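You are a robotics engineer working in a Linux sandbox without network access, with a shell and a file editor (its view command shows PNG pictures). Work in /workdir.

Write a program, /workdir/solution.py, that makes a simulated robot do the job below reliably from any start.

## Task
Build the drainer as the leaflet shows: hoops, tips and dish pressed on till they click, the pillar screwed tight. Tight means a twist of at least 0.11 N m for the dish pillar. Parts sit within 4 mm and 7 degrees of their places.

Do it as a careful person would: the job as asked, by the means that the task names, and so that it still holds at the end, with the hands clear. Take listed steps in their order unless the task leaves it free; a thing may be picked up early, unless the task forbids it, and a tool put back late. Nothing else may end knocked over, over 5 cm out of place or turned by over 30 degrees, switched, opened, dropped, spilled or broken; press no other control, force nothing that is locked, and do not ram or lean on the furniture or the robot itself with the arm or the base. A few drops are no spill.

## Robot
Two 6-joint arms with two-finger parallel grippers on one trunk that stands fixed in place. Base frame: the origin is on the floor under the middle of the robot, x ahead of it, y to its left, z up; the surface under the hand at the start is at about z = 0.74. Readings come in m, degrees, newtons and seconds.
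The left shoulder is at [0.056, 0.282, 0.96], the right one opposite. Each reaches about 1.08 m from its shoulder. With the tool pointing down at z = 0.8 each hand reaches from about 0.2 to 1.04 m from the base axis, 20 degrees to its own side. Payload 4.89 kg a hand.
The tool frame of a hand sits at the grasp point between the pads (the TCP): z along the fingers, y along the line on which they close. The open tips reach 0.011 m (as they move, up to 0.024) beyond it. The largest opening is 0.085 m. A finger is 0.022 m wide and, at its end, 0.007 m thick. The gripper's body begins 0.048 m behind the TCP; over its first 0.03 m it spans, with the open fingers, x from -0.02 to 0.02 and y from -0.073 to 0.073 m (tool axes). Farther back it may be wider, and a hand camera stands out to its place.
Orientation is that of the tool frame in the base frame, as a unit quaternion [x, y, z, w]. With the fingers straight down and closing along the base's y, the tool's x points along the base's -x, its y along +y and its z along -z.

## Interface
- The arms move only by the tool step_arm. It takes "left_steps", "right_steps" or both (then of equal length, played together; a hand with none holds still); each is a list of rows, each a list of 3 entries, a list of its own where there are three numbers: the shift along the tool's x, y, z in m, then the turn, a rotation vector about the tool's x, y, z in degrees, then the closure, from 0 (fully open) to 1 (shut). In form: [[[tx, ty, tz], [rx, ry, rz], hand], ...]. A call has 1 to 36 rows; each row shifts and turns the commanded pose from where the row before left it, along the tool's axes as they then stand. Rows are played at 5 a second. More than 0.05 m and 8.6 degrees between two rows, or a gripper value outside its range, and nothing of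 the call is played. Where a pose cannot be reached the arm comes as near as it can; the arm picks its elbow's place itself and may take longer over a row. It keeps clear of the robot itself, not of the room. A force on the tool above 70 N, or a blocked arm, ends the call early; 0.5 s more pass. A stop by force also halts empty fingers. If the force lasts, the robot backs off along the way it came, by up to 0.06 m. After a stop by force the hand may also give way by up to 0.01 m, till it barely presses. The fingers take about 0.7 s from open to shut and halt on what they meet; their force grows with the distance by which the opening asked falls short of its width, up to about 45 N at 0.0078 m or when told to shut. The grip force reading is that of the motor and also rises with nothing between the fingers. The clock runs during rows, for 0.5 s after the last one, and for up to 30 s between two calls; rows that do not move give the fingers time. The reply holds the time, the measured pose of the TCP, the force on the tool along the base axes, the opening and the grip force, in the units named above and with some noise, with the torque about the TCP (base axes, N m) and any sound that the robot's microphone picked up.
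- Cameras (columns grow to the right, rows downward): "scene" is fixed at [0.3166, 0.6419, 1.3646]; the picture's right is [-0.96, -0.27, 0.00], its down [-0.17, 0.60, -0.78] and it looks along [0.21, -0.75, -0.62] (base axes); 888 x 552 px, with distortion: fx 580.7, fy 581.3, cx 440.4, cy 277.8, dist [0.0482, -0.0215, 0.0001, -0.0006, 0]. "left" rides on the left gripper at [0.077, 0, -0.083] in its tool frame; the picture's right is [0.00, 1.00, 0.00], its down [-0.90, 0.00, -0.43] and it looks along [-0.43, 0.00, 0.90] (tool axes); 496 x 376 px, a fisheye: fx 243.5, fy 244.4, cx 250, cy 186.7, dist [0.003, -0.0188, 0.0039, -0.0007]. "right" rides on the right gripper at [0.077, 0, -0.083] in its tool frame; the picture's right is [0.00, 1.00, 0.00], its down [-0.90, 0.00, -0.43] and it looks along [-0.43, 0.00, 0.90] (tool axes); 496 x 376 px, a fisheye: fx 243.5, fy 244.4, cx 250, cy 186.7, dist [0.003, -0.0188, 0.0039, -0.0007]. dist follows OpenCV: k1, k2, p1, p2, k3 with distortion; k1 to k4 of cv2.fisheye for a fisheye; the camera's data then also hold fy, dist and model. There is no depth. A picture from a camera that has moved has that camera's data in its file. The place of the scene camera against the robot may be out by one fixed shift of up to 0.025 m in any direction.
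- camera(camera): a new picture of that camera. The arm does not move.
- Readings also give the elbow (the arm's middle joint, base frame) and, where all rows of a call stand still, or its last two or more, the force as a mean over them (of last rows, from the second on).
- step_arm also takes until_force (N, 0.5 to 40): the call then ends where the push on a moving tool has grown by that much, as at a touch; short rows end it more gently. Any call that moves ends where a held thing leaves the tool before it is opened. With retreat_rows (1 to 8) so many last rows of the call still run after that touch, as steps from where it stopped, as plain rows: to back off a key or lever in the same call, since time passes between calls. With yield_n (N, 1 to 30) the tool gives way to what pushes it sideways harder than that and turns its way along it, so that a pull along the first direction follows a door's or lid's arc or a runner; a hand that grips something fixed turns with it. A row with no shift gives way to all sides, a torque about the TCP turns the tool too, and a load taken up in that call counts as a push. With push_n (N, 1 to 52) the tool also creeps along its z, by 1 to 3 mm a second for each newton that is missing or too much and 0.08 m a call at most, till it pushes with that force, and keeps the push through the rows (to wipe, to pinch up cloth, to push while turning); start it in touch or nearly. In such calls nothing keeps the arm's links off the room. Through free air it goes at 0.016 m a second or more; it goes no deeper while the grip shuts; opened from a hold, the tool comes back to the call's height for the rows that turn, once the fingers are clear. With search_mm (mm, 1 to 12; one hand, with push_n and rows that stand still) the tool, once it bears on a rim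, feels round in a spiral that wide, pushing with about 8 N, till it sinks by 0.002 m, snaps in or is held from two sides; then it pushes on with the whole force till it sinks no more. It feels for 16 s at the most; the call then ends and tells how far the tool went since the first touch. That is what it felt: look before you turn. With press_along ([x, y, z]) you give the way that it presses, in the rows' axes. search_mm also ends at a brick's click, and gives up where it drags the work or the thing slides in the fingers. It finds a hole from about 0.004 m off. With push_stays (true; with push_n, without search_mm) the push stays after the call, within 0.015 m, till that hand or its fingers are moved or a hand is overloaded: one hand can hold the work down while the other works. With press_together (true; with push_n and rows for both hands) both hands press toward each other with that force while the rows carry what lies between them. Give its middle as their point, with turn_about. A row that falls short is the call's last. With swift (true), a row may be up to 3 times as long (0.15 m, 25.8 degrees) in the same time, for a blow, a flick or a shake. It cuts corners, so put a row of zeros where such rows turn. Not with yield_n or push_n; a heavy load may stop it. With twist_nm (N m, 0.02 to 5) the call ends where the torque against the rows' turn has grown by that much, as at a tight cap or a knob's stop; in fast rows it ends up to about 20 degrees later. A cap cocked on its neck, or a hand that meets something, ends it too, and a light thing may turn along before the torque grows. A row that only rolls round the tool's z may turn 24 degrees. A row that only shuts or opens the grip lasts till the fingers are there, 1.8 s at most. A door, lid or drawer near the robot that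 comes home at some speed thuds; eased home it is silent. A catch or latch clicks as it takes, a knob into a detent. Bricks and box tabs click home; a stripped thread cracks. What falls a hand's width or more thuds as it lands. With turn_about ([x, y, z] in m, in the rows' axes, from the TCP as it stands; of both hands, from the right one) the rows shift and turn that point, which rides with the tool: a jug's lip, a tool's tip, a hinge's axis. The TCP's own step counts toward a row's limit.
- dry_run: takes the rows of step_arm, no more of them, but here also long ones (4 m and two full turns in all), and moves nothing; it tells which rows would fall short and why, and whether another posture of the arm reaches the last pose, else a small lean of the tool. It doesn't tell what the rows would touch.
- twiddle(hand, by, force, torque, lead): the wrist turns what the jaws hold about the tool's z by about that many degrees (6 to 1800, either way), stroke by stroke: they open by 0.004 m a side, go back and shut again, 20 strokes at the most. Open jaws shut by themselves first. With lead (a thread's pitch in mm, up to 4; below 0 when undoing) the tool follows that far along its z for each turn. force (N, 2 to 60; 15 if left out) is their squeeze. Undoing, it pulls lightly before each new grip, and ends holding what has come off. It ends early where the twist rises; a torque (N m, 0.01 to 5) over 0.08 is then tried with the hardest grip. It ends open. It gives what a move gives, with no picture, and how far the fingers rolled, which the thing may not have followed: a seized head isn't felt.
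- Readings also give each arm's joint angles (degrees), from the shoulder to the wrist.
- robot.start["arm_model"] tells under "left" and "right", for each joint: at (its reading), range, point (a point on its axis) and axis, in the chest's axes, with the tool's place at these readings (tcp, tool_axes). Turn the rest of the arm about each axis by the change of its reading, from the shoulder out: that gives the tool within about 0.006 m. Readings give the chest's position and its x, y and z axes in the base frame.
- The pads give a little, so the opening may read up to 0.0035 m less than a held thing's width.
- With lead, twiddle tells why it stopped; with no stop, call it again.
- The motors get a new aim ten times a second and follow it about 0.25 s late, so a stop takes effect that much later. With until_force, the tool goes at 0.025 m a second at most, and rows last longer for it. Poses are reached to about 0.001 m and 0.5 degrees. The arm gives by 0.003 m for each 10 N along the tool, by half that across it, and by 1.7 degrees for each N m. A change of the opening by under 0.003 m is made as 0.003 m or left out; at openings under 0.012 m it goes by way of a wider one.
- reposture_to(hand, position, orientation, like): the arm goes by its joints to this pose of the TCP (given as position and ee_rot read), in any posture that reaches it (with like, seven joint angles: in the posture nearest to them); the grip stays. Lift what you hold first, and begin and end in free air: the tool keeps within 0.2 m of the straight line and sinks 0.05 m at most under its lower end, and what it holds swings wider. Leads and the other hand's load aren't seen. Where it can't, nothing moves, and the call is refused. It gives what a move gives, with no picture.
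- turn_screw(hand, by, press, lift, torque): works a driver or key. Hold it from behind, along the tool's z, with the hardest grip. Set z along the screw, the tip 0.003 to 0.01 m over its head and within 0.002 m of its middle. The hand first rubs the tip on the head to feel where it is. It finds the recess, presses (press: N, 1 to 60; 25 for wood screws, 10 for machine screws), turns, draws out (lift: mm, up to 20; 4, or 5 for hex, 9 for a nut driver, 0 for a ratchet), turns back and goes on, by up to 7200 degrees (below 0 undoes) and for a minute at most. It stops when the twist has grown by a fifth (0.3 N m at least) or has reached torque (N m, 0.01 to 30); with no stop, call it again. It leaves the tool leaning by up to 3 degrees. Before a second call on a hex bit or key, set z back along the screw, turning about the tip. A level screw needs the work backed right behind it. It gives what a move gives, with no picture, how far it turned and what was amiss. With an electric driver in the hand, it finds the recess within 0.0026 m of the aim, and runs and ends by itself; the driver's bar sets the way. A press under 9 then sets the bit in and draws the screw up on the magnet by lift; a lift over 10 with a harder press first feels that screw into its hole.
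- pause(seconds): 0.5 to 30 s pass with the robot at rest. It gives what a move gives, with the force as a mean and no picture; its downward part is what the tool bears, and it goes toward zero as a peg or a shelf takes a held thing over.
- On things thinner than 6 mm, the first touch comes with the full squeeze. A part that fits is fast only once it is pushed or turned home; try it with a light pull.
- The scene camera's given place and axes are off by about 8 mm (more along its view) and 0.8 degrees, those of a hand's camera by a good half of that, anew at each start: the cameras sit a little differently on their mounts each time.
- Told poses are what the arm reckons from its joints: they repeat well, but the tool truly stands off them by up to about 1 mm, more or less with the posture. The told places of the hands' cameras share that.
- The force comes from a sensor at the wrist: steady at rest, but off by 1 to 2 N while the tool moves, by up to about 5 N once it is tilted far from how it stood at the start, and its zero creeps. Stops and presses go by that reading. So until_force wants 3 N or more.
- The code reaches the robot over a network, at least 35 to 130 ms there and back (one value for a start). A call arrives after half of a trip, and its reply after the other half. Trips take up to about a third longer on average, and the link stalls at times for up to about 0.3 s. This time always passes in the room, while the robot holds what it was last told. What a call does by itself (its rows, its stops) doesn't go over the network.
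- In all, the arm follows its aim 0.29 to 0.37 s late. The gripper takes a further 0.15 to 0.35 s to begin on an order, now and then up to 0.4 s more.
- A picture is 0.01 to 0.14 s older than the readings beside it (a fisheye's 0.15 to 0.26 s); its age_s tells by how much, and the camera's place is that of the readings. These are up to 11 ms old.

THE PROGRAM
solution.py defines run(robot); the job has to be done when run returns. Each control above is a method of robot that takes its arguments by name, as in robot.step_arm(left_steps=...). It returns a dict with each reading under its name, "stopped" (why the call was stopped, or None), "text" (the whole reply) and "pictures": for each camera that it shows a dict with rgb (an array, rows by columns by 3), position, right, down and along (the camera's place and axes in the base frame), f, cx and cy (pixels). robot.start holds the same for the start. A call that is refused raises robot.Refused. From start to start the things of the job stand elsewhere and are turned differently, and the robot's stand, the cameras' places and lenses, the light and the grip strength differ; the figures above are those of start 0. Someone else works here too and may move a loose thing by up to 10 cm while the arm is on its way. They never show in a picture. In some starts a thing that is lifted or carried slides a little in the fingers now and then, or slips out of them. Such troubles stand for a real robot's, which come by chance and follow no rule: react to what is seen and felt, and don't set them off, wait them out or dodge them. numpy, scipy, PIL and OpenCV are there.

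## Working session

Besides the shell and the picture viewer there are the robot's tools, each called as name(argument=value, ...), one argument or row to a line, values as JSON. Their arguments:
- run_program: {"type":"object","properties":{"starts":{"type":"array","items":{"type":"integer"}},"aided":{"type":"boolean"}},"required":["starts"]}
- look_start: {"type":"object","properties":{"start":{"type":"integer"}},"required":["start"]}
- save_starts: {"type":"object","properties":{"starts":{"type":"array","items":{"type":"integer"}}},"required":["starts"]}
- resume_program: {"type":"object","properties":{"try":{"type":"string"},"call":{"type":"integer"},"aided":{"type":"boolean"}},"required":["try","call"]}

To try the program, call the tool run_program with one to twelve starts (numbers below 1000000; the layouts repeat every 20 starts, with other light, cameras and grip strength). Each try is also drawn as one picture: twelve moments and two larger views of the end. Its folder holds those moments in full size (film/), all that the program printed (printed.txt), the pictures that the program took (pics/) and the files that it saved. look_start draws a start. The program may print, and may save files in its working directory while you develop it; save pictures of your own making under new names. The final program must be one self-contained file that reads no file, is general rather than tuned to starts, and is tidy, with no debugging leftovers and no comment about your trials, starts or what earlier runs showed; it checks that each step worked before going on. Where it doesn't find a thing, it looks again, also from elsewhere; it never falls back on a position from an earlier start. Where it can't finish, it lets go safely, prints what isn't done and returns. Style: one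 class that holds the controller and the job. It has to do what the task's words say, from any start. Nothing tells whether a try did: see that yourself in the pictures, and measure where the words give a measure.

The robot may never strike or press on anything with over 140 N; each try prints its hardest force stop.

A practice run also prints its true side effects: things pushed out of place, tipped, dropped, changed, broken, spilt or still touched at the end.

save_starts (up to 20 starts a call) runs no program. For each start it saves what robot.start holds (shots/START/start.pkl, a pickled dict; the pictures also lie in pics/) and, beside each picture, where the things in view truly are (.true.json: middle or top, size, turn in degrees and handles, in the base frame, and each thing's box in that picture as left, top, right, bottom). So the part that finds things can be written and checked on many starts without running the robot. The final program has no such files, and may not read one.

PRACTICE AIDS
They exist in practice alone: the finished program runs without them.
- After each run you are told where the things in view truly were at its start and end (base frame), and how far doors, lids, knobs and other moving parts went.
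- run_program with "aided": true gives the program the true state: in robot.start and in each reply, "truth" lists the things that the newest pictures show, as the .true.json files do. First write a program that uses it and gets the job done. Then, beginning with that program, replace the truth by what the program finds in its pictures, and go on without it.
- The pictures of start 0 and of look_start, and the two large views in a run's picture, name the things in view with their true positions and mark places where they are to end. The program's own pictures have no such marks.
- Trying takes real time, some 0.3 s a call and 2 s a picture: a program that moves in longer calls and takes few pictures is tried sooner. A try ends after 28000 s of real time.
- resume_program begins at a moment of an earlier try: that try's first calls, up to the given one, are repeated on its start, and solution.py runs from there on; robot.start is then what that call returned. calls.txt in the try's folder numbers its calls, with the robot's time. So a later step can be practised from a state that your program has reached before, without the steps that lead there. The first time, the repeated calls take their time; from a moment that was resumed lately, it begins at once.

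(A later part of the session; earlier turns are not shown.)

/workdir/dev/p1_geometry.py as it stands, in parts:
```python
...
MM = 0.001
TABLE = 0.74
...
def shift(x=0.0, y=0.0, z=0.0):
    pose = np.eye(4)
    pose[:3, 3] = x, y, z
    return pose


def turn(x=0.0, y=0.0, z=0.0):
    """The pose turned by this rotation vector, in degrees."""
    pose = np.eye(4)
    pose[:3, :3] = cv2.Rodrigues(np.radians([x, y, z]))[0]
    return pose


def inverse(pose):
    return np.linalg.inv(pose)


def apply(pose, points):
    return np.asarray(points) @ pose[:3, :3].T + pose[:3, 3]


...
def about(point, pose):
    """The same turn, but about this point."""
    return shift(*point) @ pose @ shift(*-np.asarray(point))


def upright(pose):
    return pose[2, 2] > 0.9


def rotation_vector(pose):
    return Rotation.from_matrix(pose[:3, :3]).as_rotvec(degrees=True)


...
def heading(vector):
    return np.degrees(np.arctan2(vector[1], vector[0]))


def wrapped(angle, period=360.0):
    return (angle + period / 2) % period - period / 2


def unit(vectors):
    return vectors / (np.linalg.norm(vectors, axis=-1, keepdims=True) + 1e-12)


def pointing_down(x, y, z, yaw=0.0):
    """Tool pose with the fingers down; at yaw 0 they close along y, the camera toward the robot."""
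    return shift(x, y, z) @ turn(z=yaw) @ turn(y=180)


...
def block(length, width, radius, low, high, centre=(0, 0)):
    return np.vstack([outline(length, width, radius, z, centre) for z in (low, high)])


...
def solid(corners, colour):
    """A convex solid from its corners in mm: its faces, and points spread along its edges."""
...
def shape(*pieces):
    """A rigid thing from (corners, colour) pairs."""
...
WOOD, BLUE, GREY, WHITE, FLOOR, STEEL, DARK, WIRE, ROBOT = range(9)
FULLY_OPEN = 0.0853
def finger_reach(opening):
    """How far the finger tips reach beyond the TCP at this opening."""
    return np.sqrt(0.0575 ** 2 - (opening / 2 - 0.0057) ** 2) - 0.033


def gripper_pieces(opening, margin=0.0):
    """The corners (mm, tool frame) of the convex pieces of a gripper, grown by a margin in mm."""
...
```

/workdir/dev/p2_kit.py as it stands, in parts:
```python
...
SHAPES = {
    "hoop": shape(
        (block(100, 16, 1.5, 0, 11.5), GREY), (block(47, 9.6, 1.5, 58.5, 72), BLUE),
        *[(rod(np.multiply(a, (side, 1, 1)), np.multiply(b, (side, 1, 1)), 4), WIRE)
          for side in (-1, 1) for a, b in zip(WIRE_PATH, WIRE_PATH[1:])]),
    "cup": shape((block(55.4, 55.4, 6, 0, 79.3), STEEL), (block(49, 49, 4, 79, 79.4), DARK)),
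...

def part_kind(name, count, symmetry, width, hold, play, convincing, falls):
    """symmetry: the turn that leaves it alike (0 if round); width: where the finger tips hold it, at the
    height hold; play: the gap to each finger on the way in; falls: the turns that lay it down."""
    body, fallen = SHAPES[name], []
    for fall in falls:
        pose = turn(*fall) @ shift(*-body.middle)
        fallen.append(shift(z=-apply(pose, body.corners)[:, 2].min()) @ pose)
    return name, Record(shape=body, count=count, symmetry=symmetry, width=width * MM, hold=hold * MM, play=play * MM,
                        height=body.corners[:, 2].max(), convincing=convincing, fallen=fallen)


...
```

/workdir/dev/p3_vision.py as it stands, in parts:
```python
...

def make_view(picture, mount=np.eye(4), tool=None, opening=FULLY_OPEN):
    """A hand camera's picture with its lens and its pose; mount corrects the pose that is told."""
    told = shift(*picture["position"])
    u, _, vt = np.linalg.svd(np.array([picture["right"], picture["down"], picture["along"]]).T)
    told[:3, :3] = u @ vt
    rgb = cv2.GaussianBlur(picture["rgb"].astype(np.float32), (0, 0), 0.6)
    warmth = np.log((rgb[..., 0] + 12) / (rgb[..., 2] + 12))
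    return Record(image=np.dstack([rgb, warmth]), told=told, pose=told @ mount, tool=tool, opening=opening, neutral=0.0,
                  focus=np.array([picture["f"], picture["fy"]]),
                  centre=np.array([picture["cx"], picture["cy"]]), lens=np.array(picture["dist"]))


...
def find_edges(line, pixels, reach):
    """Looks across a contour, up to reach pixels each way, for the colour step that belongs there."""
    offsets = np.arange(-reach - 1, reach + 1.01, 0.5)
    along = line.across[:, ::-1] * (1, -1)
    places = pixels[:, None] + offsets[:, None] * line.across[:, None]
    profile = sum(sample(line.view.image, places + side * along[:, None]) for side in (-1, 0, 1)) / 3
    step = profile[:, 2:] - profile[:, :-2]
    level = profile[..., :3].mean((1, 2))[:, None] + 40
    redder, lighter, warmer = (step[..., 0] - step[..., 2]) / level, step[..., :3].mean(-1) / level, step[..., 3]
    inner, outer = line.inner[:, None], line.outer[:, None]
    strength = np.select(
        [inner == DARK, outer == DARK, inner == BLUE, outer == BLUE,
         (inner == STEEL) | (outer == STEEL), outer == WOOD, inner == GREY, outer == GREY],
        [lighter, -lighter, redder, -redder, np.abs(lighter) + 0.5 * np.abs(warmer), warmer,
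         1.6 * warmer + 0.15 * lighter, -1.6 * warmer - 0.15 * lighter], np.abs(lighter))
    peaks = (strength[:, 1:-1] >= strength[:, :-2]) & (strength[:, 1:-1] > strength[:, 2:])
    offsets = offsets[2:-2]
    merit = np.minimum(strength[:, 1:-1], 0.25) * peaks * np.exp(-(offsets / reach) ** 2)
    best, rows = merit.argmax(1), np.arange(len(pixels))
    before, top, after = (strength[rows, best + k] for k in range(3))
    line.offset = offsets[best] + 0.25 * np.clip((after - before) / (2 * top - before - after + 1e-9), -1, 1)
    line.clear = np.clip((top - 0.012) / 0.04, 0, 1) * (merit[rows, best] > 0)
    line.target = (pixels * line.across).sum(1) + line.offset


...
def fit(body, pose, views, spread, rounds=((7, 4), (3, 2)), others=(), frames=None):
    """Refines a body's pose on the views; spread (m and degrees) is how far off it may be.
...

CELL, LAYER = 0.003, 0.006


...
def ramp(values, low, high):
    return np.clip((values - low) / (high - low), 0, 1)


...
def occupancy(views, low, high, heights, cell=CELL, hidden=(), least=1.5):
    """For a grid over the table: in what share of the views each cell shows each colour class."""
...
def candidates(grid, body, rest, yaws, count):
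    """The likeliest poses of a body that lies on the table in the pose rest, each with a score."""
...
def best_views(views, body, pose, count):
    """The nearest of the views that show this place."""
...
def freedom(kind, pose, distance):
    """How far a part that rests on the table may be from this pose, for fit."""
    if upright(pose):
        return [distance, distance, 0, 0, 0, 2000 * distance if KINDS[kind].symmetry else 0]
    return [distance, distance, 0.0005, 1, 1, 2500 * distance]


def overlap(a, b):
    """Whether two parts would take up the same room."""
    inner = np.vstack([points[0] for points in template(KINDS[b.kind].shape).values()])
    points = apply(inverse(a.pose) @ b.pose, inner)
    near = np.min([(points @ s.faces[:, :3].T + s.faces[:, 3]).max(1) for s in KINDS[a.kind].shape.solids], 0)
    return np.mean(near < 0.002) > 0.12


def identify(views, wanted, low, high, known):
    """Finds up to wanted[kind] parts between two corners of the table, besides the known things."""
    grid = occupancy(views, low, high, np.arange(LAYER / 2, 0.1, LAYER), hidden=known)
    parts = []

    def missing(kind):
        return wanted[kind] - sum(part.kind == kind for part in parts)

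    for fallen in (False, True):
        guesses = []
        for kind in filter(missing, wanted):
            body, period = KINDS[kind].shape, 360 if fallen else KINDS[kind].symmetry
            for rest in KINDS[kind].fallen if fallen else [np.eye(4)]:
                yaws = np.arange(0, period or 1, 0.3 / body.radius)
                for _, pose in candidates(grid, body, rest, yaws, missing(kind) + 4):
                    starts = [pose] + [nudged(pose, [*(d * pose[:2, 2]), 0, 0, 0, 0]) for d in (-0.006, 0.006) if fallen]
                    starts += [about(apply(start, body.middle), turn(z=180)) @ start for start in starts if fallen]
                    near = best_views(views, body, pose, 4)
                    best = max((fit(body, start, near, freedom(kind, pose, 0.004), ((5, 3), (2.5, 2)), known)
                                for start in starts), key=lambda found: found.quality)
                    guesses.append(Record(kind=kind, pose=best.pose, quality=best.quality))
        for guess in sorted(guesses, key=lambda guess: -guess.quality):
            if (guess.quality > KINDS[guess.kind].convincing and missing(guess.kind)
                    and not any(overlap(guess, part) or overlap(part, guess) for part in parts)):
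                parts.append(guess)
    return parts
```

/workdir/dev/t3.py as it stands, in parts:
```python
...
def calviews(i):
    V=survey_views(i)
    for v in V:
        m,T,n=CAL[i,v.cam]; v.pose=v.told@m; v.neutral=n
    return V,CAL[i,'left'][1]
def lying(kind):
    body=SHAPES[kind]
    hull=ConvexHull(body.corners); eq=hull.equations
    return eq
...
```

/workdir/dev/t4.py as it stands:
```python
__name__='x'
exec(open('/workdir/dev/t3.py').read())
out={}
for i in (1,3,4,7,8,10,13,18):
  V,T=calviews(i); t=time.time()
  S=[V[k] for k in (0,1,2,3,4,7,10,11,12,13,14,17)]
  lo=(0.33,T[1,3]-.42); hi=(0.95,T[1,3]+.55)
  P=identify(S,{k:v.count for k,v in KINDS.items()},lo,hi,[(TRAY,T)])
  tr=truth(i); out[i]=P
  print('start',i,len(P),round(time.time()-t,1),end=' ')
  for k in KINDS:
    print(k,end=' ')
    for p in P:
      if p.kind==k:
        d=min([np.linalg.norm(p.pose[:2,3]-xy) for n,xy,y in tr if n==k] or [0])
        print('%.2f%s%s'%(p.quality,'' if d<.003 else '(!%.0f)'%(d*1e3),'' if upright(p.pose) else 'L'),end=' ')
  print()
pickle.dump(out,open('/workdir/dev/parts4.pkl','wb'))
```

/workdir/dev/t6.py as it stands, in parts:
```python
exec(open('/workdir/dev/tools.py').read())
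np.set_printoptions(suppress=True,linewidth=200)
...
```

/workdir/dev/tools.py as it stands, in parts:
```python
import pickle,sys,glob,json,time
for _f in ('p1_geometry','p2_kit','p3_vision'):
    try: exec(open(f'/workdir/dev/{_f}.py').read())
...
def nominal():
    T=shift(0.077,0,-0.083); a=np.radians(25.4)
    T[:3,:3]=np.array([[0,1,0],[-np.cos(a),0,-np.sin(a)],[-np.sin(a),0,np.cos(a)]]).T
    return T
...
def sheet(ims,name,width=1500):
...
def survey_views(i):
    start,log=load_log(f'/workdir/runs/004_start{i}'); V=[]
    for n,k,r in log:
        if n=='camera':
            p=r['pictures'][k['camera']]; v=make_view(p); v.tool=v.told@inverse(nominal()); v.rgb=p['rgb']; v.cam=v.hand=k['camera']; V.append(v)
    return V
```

View /workdir/v/s.png

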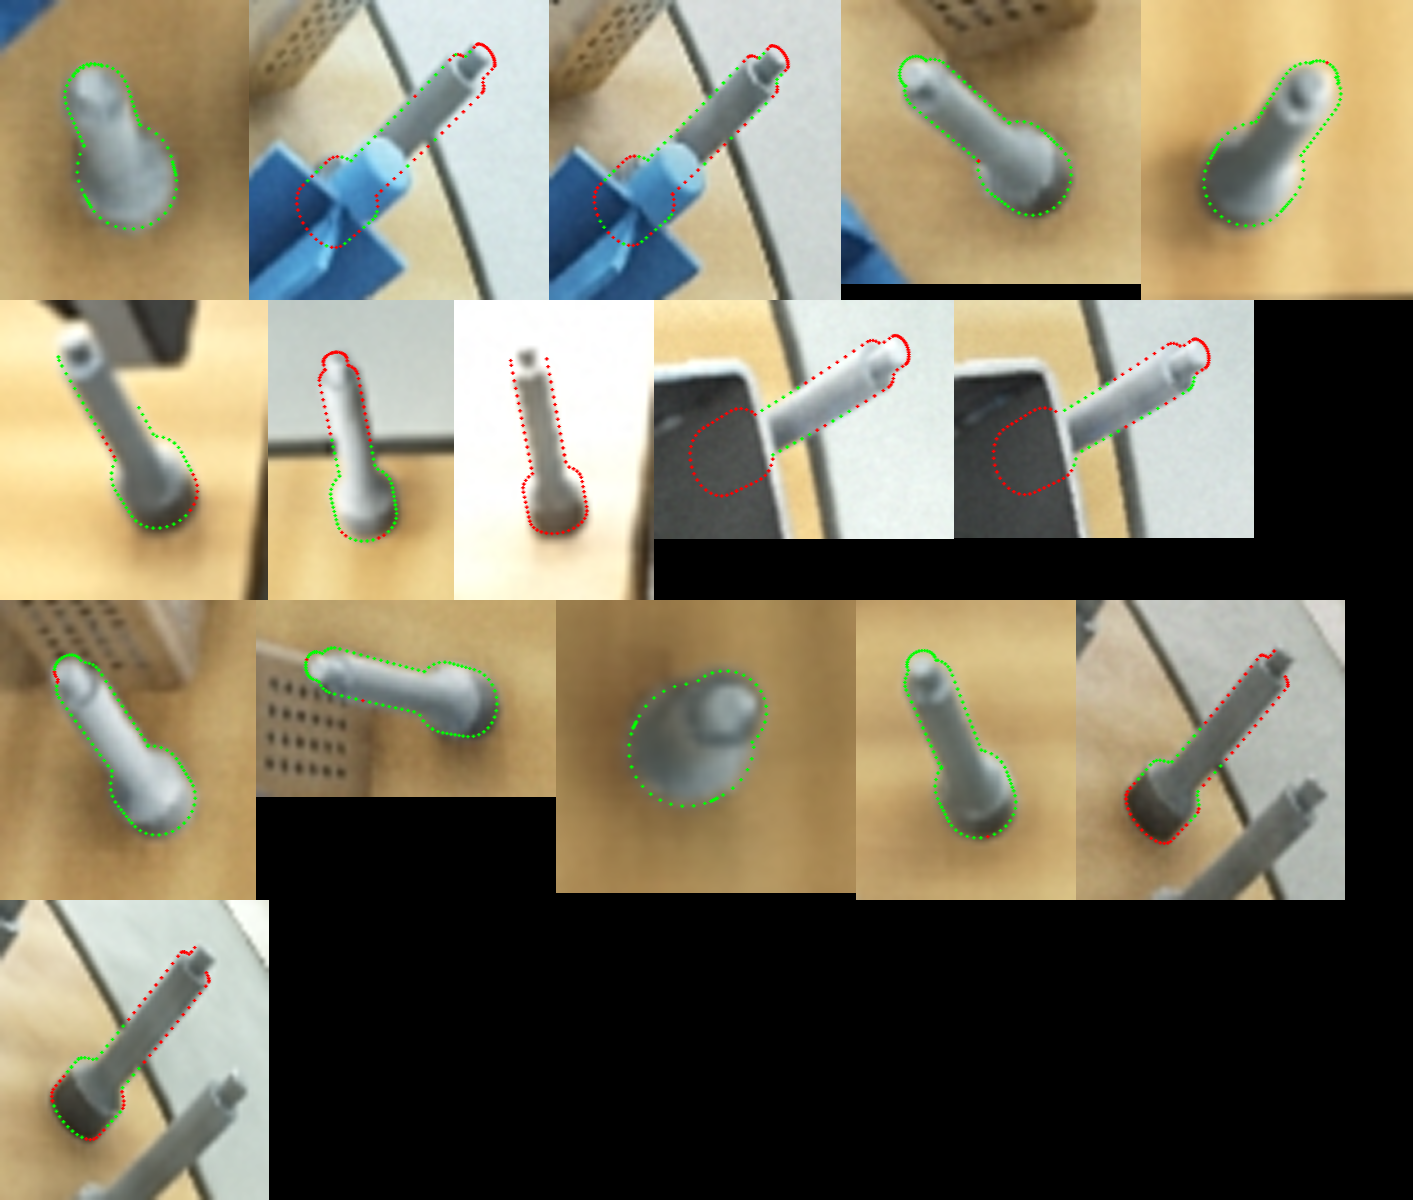

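```bash
cd /workdir && python - <<'EOF'
s=open('dev/p3_vision.py').read()
s=s[:s.index('def identify(')]+'''def guess_parts(views, grid, kind, rest, count, known):
    """The best fitting places for a part that rests in this way."""
    body, fallen = KINDS[kind].shape, not upright(rest)
    yaws = np.arange(0, 360 if fallen else KINDS[kind].symmetry or 1, 0.3 / body.radius)
    for _, pose in candidates(grid, body, rest, yaws, count):
        starts = [pose]
        if fallen:
            starts += [shift(*(step * pose[:2, 2])) @ pose for step in (-0.006, 0.006)]
            starts += [about(apply(start, body.middle), turn(z=180)) @ start for start in starts]
        near = best_views(views, body, pose, 4)
        best = max((fit(body, start, near, freedom(kind, pose, 0.004), ((5, 3), (2.5, 2)), known) for start in starts),
                   key=lambda found: found.quality)
        yield Record(kind=kind, pose=best.pose, quality=best.quality)


def identify(views, wanted, low, high, known):
    """Finds up to wanted[kind] parts between two corners of the table: the clear ones first, as they hide others."""
    parts = []

    def missing(kind):
        return wanted[kind] - sum(part.kind == kind for part in parts)

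    for clear, fallen in ((0.75, False), (0.75, True), (0, True)):
        if not any(map(missing, wanted)):
            break
        things = [*known, *[(KINDS[part.kind].shape, part.pose) for part in parts]]
        grid = occupancy(views, low, high, np.arange(LAYER / 2, 0.1, LAYER), hidden=things)
        guesses = [guess for kind in filter(missing, wanted) for rest in [np.eye(4)] + KINDS[kind].fallen * fallen
                   for guess in guess_parts(views, grid, kind, rest, missing(kind) + 6, things)]
        for guess in sorted(guesses, key=lambda guess: -guess.quality):
            if (guess.quality > max(clear, KINDS[guess.kind].convincing) and missing(guess.kind)
                    and not any(overlap(guess, part) or overlap(part, guess) for part in parts)):
                parts.append(guess)
    return parts


def fixtures(views, low, high, known):
    """The heights of all else that stands on the table, as a map with cells of twice the usual size."""
    heights = np.arange(LAYER / 2, 0.27, 2 * LAYER)
    grid = occupancy(views, low, high, heights, 2 * CELL, known, least=0.5)
    filled = (grid.solid > 0.8) | (grid.count < 0.5)
    filled[0] = ndimage.binary_opening((grid.solid[0] > 0.8) & (grid.count[0] > 1.5), np.ones((2, 2)))
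    filled[0][:, np.mean(grid.solid[0] > 0.5, 0) > 0.85] = False
    return np.cumprod(filled, 0).sum(0).astype(np.float32) * 2 * LAYER
'''
s=s.replace('''    inner, outer = line.inner[:, None], line.outer[:, None]
    strength''','''    inner, outer = line.inner[:, None], line.outer[:, None]
    pale = ramp(profile[:, -3:, 3].max(1) - line.view.neutral, 0.2, 0.1)[:, None] * (inner != FLOOR)
    strength''')
s=s.replace("np.abs(lighter) + 0.5 * np.abs(warmer), warmer,\n","np.abs(lighter) + 0.5 * np.abs(warmer), warmer + 0.5 * pale * np.abs(lighter),\n")
open('dev/p3_vision.py','w').write(s)
EOF
cat >> dev/t4.py <<'EOF'
ims=[]
for i in out:
  V,T=calviews(i); S=[V[k] for k in (0,1,2,3,4,7,10,11,12,13,14,17)]
  lo=(0.33,T[1,3]-.48); hi=(1.02,T[1,3]+.6); t=time.time()
  H=fixtures(S,lo,hi,[(TRAY,T)]+[(KINDS[p.kind].shape,p.pose) for p in out[i]])
  im=cv2.applyColorMap(np.clip(H/.27*255,0,255).astype(np.uint8),cv2.COLORMAP_JET)[:,:,::-1].copy(); im[H==0]=0
  im=cv2.resize(im,None,fx=4,fy=4,interpolation=cv2.INTER_NEAREST)
  for p in out[i]+[Record(kind='tray',pose=T)]:
    b=TRAY if p.kind=='tray' else SHAPES[p.kind]
    q=cv2.convexHull((((apply(p.pose,b.corners)[:,:2]-lo)/.006+.5)*4)[:,::-1].astype(np.int32)); cv2.polylines(im,[q],True,(255,255,255))
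  im[:2]=255;im[:,:2]=255
  ims.append(im[::-1,::-1])
print(time.time()-t)
sheet(ims,'/workdir/v/s.png',1500)
EOF
python dev/t4.py
```

```text
start 1 18 5.3 hoop 0.94 0.88 0.87 0.85 0.85 0.81 cup 0.82 divider 0.94 pillar 0.81L dish 0.95 peg 0.96 0.96 0.95 0.91 tip 0.94 0.92 0.90 0.90 
start 3 18 4.9 hoop 0.91 0.89 0.88 0.87 0.78 0.77 cup 0.85 divider 0.98 pillar 0.97L dish 0.97 peg 0.93 0.91 0.88 0.85 tip 0.94 0.94 0.93 0.92 
start 4 18 4.7 hoop 0.93 0.89 0.82 0.82 0.81 0.80 cup 0.79 divider 0.92 pillar 0.87L dish 0.97 peg 0.84 0.83 0.83 0.78 tip 0.94 0.92 0.92 0.90 
start 7 18 11.4 hoop 0.94 0.86 0.82 0.77 0.76 0.80 cup 0.74 divider 0.92 pillar 0.79L dish 0.86 peg 0.92 0.86 0.79 0.79 tip 0.93 0.89 0.89 0.84 
start 8 18 16.0 hoop 0.85 0.83 0.82 0.76 0.76 0.72 cup 0.72 divider 0.93 pillar 0.83L dish 0.91 peg 0.95 0.78 0.68 0.64 tip 0.89 0.87 0.87 0.85 
start 10 18 8.2 hoop 0.97 0.89 0.88 0.85 0.83 0.79 cup 0.81 divider 0.95 pillar 0.96L dish 0.97 peg 0.92 0.85 0.84 0.80 tip 0.94 0.94 0.94 0.91 
start 13 18 6.3 hoop 0.94 0.89 0.89 0.87 0.86 0.82 cup 0.82 divider 0.97 pillar 0.84L dish 0.96 peg 0.92 0.88 0.86 0.78 tip 0.92 0.92 0.88 0.86 
start 18 18 10.3 hoop 0.93 0.91 0.84 0.84 0.82 0.76 cup 0.73 divider 0.91 pillar 0.86L dish 0.96 peg 0.88 0.81 0.77 0.77 tip 0.92 0.92 0.92 0.92 
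0.5958657264709473
```

View /workdir/v/s.png

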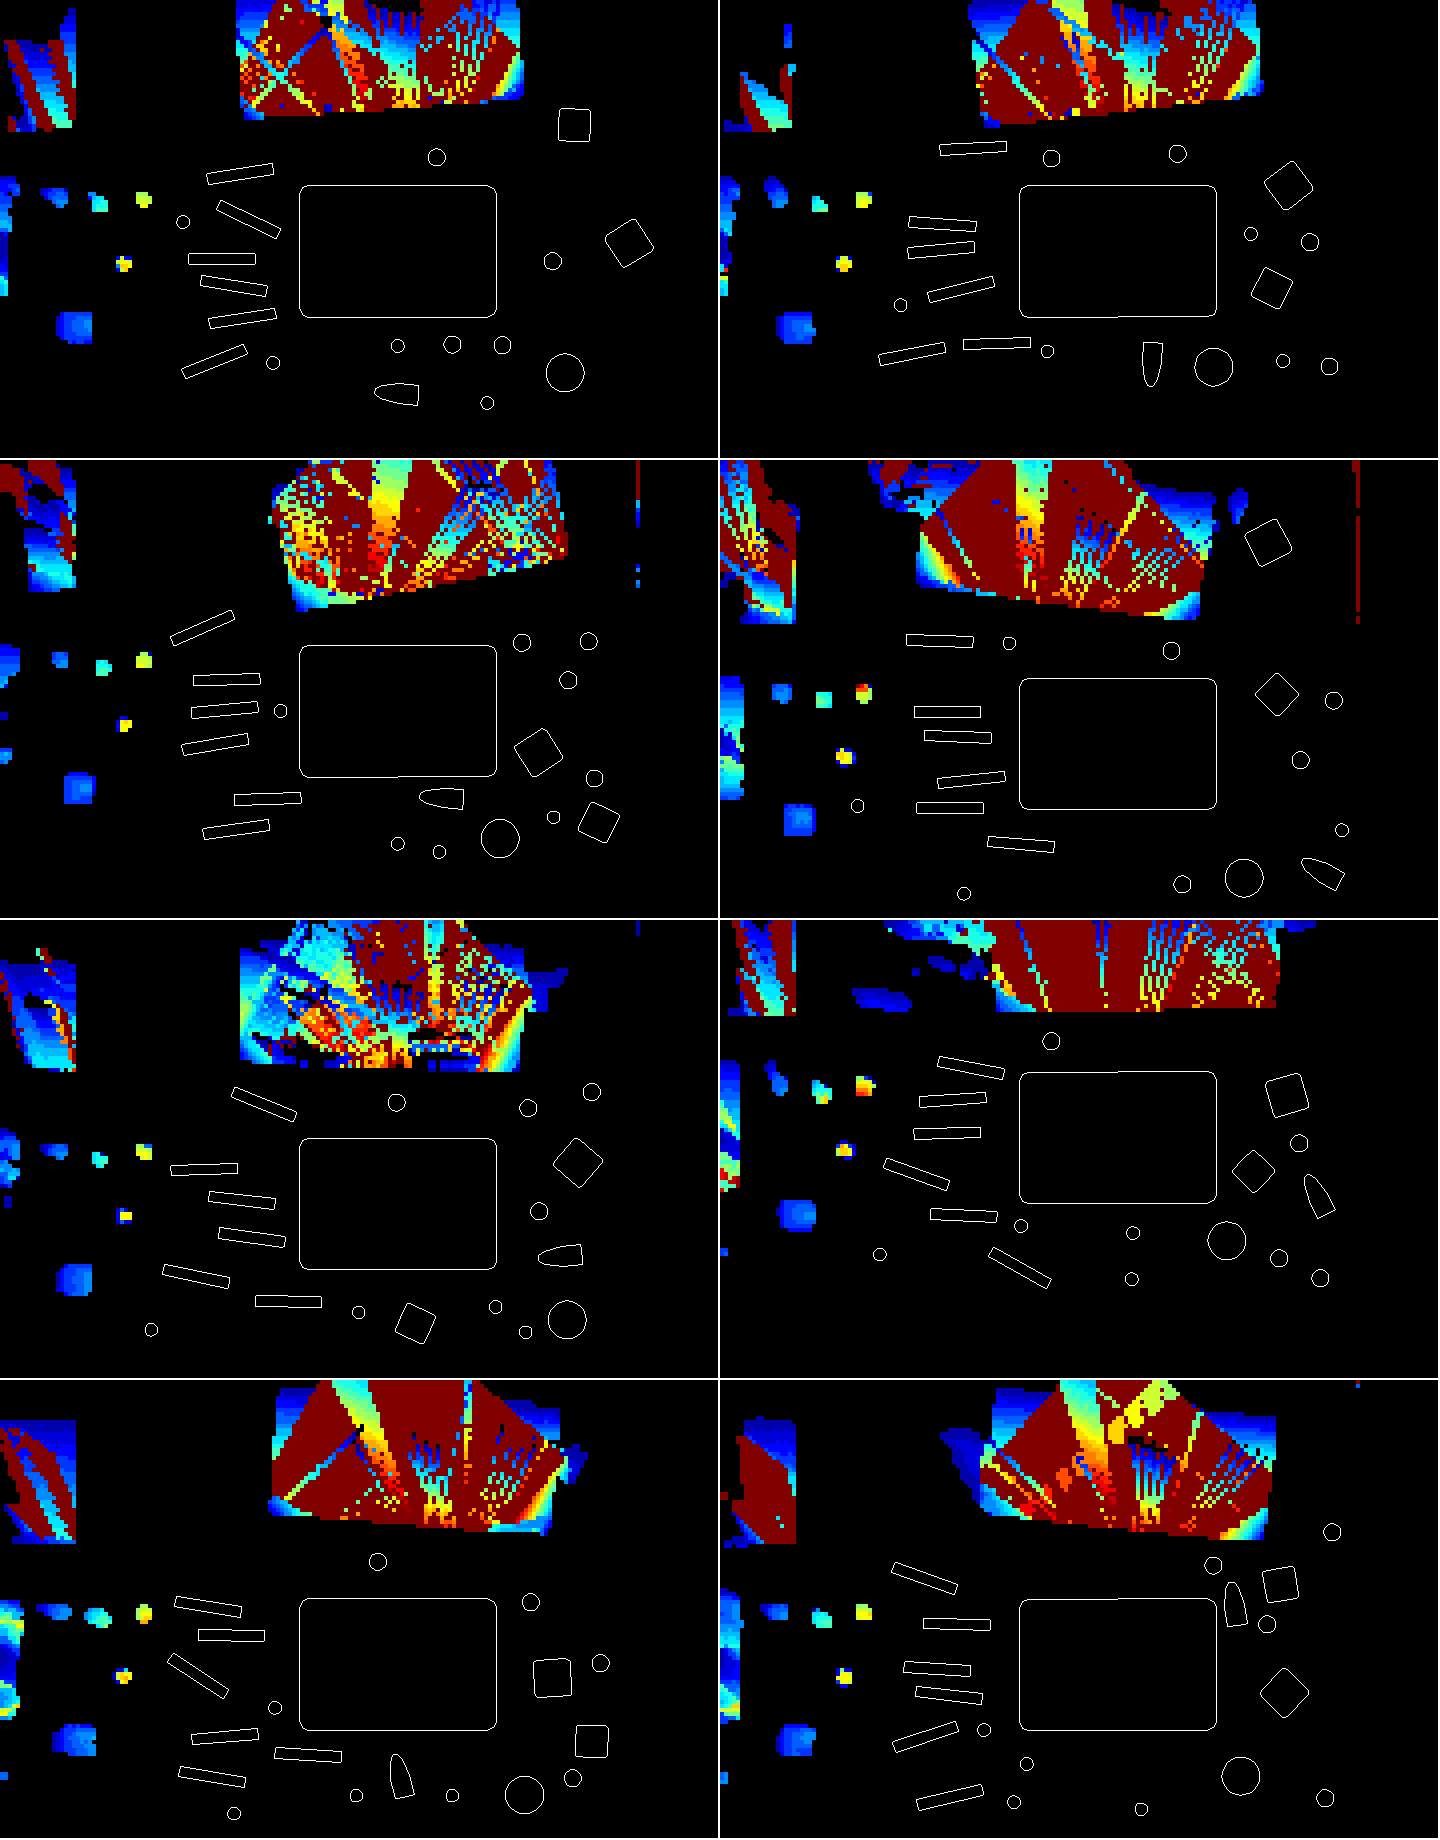

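```bash
cd /workdir && python - <<'EOF'
s=open('dev/p3_vision.py').read()
s=s[:s.index('def fixtures(')]+'''def fixtures(views, low, high, known):
    """A map of the heights of all else that stands on the table."""
    cell, heights = 2 * CELL, np.arange(LAYER / 2, 0.27, 2 * LAYER)
    grid = occupancy(views, low, high, heights, cell, known, least=0.5)
    filled = (grid.solid > 0.8) | (grid.count < 0.5)
    filled[0] = ndimage.binary_opening((grid.solid[0] > 0.8) & (grid.count[0] > 1.5), np.ones((2, 2)))
    other_table = ndimage.binary_dilation(np.mean(grid.solid[0] > 0.5, 0) > 0.85, iterations=3)
    filled[0][:, other_table] = False
    carved = np.cumprod(filled, 0).sum(0) * 2 * LAYER
    patches, _ = ndimage.label(ndimage.minimum_filter(ndimage.maximum_filter(filled[0], 5), 5))
    boards = (np.bincount(patches.ravel())[patches] * cell ** 2 > 0.015) & (patches > 0)
    leaning = np.minimum(ndimage.maximum_filter(carved, 7), 0.02 + BOARD_SLOPE * cell * np.cumsum(boards, 0))
    return ndimage.zoom(np.where(boards, leaning, carved), round(cell / GROUND), order=0).astype(np.float32)
'''
s=s.replace("CELL, LAYER = 0.003, 0.006\n","CELL, LAYER, GROUND = 0.003, 0.006, 0.002\nBOARD_SLOPE = 2.5\n")
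s=s.replace('''def make_view(picture, mount=np.eye(4), tool=None, opening=FULLY_OPEN):
    """A hand camera's picture with its lens and its pose; mount corrects the pose that is told."""
    told = shift(*picture["position"])
    u, _, vt = np.linalg.svd(np.array([picture["right"], picture["down"], picture["along"]]).T)
    told[:3, :3] = u @ vt
''','''def told_pose(picture):
    pose = shift(*picture["position"])
    u, _, vt = np.linalg.svd(np.array([picture["right"], picture["down"], picture["along"]]).T)
    pose[:3, :3] = u @ vt
    return pose


def make_view(picture, camera, opening):
    """A hand camera's picture with its lens and its pose; the camera's mount corrects the pose that is told."""
    told = told_pose(picture)
''')
s=s.replace('''told=told, pose=told @ mount, tool=tool, opening=opening, neutral=0.0,
                  focus=''','''told=told, pose=told @ camera.mount, opening=opening,
                  tool=told @ inverse(camera.place), neutral=camera.neutral,
                  focus=''')
open('dev/p3_vision.py','w').write(s)
s=open('dev/tools.py').read()
s=s.replace("('p1_geometry','p2_kit','p3_vision')","('p1_geometry','p2_kit','p3_vision','p4_room','p5_robot')")
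s=s.replace("v=make_view(p); v.tool=v.told@inverse(nominal());","v=make_view(p,Record(mount=np.eye(4),place=nominal(),neutral=0.),FULLY_OPEN);")
open('dev/tools.py','w').write(s)
EOF
cat > dev/p4_room.py <<'EOF'


# ---------------------------------------------------------------- reach and room for the hands

MARGINS = ((0.002, 16.0), (0.005, 8.0), (0.009, 3.0), (0.014, 1.2), (0.022, 0.4))
BALL = 0.06 * unit(np.random.default_rng(0).normal(size=(120, 3)))
HAND_POINTS = {}


def surface(corners, spacing):
    """Points (m) all over a convex piece whose corners are given in mm."""
    points = []
    for a, b, c in corners[ConvexHull(corners).simplices]:
        count = int(np.linalg.norm([b - a, c - a, c - b], axis=1).max() / spacing) + 1
        i, j = np.triu_indices(count + 1)
        points.append(a + np.outer(i / count, b - a) + np.outer(1 - j / count, c - a))
    points = np.vstack(points)
    return np.vstack([corners, points[np.unique((points / spacing).round(), axis=0, return_index=True)[1]]]) * MM


def hand_points(opening):
    """Points on the gripper, its camera and the camera's bracket, in the tool frame."""
    key = round(opening / MM)
    if key not in HAND_POINTS:
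        pieces = gripper_pieces(key * MM) + [block(44, 40, 2, -120, -74, (81, 0)), block(40, 30, 2, -125, -95, (45, 0))]
        HAND_POINTS[key] = np.vstack([surface(piece, 3 if k < 2 else 7) for k, piece in enumerate(pieces)])
    return HAND_POINTS[key]


def measure_arm(start, hand):
    """The lengths of an arm, and the place of its shoulder, from the robot's own model."""
    model = start["arm_model"][hand]
    point, axis, tcp = np.array(model["point"]), np.array(model["axis"]), np.array(model["tcp"])
    return Record(base=start["chest position"] + point[0] @ np.array(start["chest axes"]),
                  offset=(point[0] - tcp) @ axis[1], link=(point[6] - point[5]) @ axis[5] * np.sign(axis[5][0]),
                  wrist=abs((tcp - point[5]) @ axis[6]),
                  span=sum(np.linalg.norm(np.cross(point[b] - point[a], axis[1])) for a, b in ((1, 3), (3, 4))))


def yaw_of(tool):
    return wrapped(heading(tool[:3, 1]) - 90)


def posture(arm, tool):
    """How an arm stands for a tool pose; yaw is the tool's, counted the way round that the wrist can take."""
    centre = tool[:3, 3] - arm.wrist * tool[:3, 2]
    way = centre - arm.base
    azimuth = heading(way) + np.degrees(np.arcsin(np.clip(arm.offset / np.hypot(way[0], way[1]), -1, 1)))
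    ahead, across = turn(z=azimuth)[:3, :2].T
    link = unit(np.cross(tool[:3, 2], across))
    joint, twist = centre - arm.link * link, wrapped(yaw_of(tool) - azimuth)
    roll = twist + wrapped(heading([-link @ tool[:3, 0], -link @ tool[:3, 1]]) - twist)
    return Record(yaw=azimuth + twist, roll=max(abs(roll), abs(twist)), skew=abs(tool[:3, 2] @ across),
                  stretch=np.hypot((joint - arm.base) @ ahead, (joint - arm.base)[2]) / arm.span,
                  joints=np.array([centre, joint, joint + arm.offset * across]))


def strain(arm, tool):
    """A cost that grows as the arm nears the end of its reach, at this pose and above it."""
    cost = 0.0
    for lift in (0, 0.12):
        stance = posture(arm, shift(z=lift) @ tool)
        if not 0.27 < stance.stretch < 0.988 or stance.roll > 163 or stance.skew > 0.85:
            return np.inf
        cost += ramp(stance.stretch, 0.88, 1) + ramp(stance.stretch, 0.4, 0.27) + 0.5 * ramp(stance.roll, 130, 165)
    return cost


def terrain(ground, things):
    """Height maps of the fixtures and the (shape, pose) pairs, widened by each of the margins."""
    heights = ground.heights.copy()
    pieces = [apply(pose, piece.corners) for body, pose in things for piece in body.solids]
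    tops = np.zeros_like(heights)
    for corners in sorted(pieces, key=lambda corners: corners[:, 2].max()):
        cells = ((corners[:, 1::-1] - ground.low[::-1]) / GROUND * 16).round().astype(np.int32)
        cv2.fillConvexPoly(tops, cv2.convexHull(cells), float(corners[:, 2].max() - TABLE), cv2.LINE_8, 4)
    heights = np.maximum(heights, tops)
    heights[heights <= 0] = -0.01
    discs = [cv2.getStructuringElement(cv2.MORPH_ELLIPSE, (2 * int(margin / GROUND) - 1,) * 2) for margin, _ in MARGINS]
    return Record(low=ground.low, heights=np.dstack([cv2.dilate(heights, disc) for disc in discs]) + TABLE)


def depths(land, points):
    """How deep the points reach into the terrain, for each margin."""
    cells = np.clip(((points[:, :2] - land.low) / GROUND).round().astype(int), 0, np.array(land.heights.shape[:2]) - 1)
    return (land.heights[cells[:, 0], cells[:, 1]] - points[:, 2:]).max(0)


def body_points(arm, tool, opening):
    return np.vstack([apply(tool, hand_points(opening)), (posture(arm, tool).joints[:, None] + BALL).reshape(-1, 3)])


def crowding(land, arm, tool, opening):
    """A cost that grows as a hand that comes straight down to this pose gets near to things."""
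    margins, weights = np.array(MARGINS).T
    deep = np.maximum(depths(land, body_points(arm, tool, opening)) + np.minimum(margins, 0.006), 0)
    return weights @ (np.minimum(deep / 0.008, 1) + deep)


def between(arm, start, goal, shares):
    """Tool poses on the straight way from start to goal."""
    yaws = [posture(arm, pose).yaw for pose in (start, goal)]
    level = [turn(z=-yaw) @ pose for yaw, pose in zip(yaws, (start, goal))]
    swing, poses = rotation_vector(inverse(level[0]) @ level[1]), []
    for share in shares:
        poses.append(turn(z=yaws[0] + share * (yaws[1] - yaws[0])) @ level[0] @ turn(*share * swing))
        poses[-1][:3, 3] = start[:3, 3] + share * (goal[:3, 3] - start[:3, 3])
    return poses


def at_height(pose, z):
    return shift(z=z - pose[2, 3]) @ pose


def grasps(kind, pose):
    """Ways to take a part from straight above: tool poses in the part's frame, with the width there."""
    spec, ways = KINDS[kind], []
    if upright(pose):
        height = spec.hold + finger_reach(spec.width)
        for yaw in range(0, 360, spec.symmetry if kind in ("hoop", "cup") else 15):
            for aside in (0, -0.009, 0.009) if kind == "hoop" else (0,):
                ways.append(Record(pose=pointing_down(aside, 0, height, yaw), width=spec.width, cost=abs(aside) * 120))
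        return ways
    return leaning_grasps(kind, pose, [0])


def leaning_grasps(kind, pose, leans):
    """Ways to take a lying part across its axis, with the hand leaning toward the part's top."""
    along, width = KINDS[kind].waist
    spot, ways = apply(pose, [0, 0, along]), []
    for flip in (0, 180):
        for lean in leans:
            lean += np.sign(lean) * (5 if flip else -5)
            tool = shift(*spot) @ turn(z=heading(pose[:3, 2])) @ turn(y=lean) @ pointing_down(0, 0, 0, flip)
            cos, sin = np.cos(np.radians(lean)), np.sin(np.radians(abs(lean)))
            beyond = min((spot[2] - TABLE - 0.003 - 0.011 * sin) / cos, 0.014)
            tool = tool @ shift(z=beyond - finger_reach(width))
            ways.append(Record(pose=inverse(pose) @ tool, width=width, cost=0.0))
    return ways
EOF
python - <<'EOF'
s=open('/workdir/dev/p2_kit.py').read()
s=s[:s.index('\n\ndef part_kind')]+'''

def part_kind(name, count, symmetry, width, hold, play, convincing, falls, waist=(0, 0)):
    """What is known of a kind of part.

    symmetry: the turn that leaves it alike (0 if round); width and hold: its width where the fingers take it,
    and the height of their tips; play: the gap to each finger on the way in; convincing: the least agreement
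    with the pictures; falls: the turns that lay it down; waist: height and width at which it is taken lying."""
    body, fallen = SHAPES[name], []
    for fall in falls:
        pose = turn(*fall) @ shift(*-body.middle)
        fallen.append(shift(z=-apply(pose, body.corners)[:, 2].min()) @ pose)
    return name, Record(shape=body, count=count, symmetry=symmetry, width=width * MM, hold=hold * MM, play=play * MM,
                        height=body.corners[:, 2].max(), convincing=convincing, fallen=fallen,
                        waist=np.multiply(waist, MM))


KINDS = dict([
    part_kind("hoop", 6, 180, 9.6, 52, 5, 0.5, [(93, 0, 0)]),
    part_kind("cup", 1, 90, 55.4, 55, 7, 0.5, [(0, 90, 0)], (45, 55.4)),
    part_kind("divider", 1, 90, 15.6, 77, 6, 0.55, [(0, 90, 0)], (86, 15.6)),
    part_kind("pillar", 1, 0, 18.9, 37, 6, 0.6, [(0, 90, 0)], (19, 29.4)),
    part_kind("dish", 1, 0, 56.8, 10, 7, 0.62, [(0, 180, 0)]),
    part_kind("peg", 4, 0, 14.2, 57, 7, 0.5, [(0, 95, 0)], (42, 14.4)),
    part_kind("tip", 4, 0, 18.8, 3.5, 6, 0.65, [(0, 90, 0)], (11, 18.8))])
'''
open('/workdir/dev/p2_kit.py','w').write(s)
EOF
```

```text
(no output)
```

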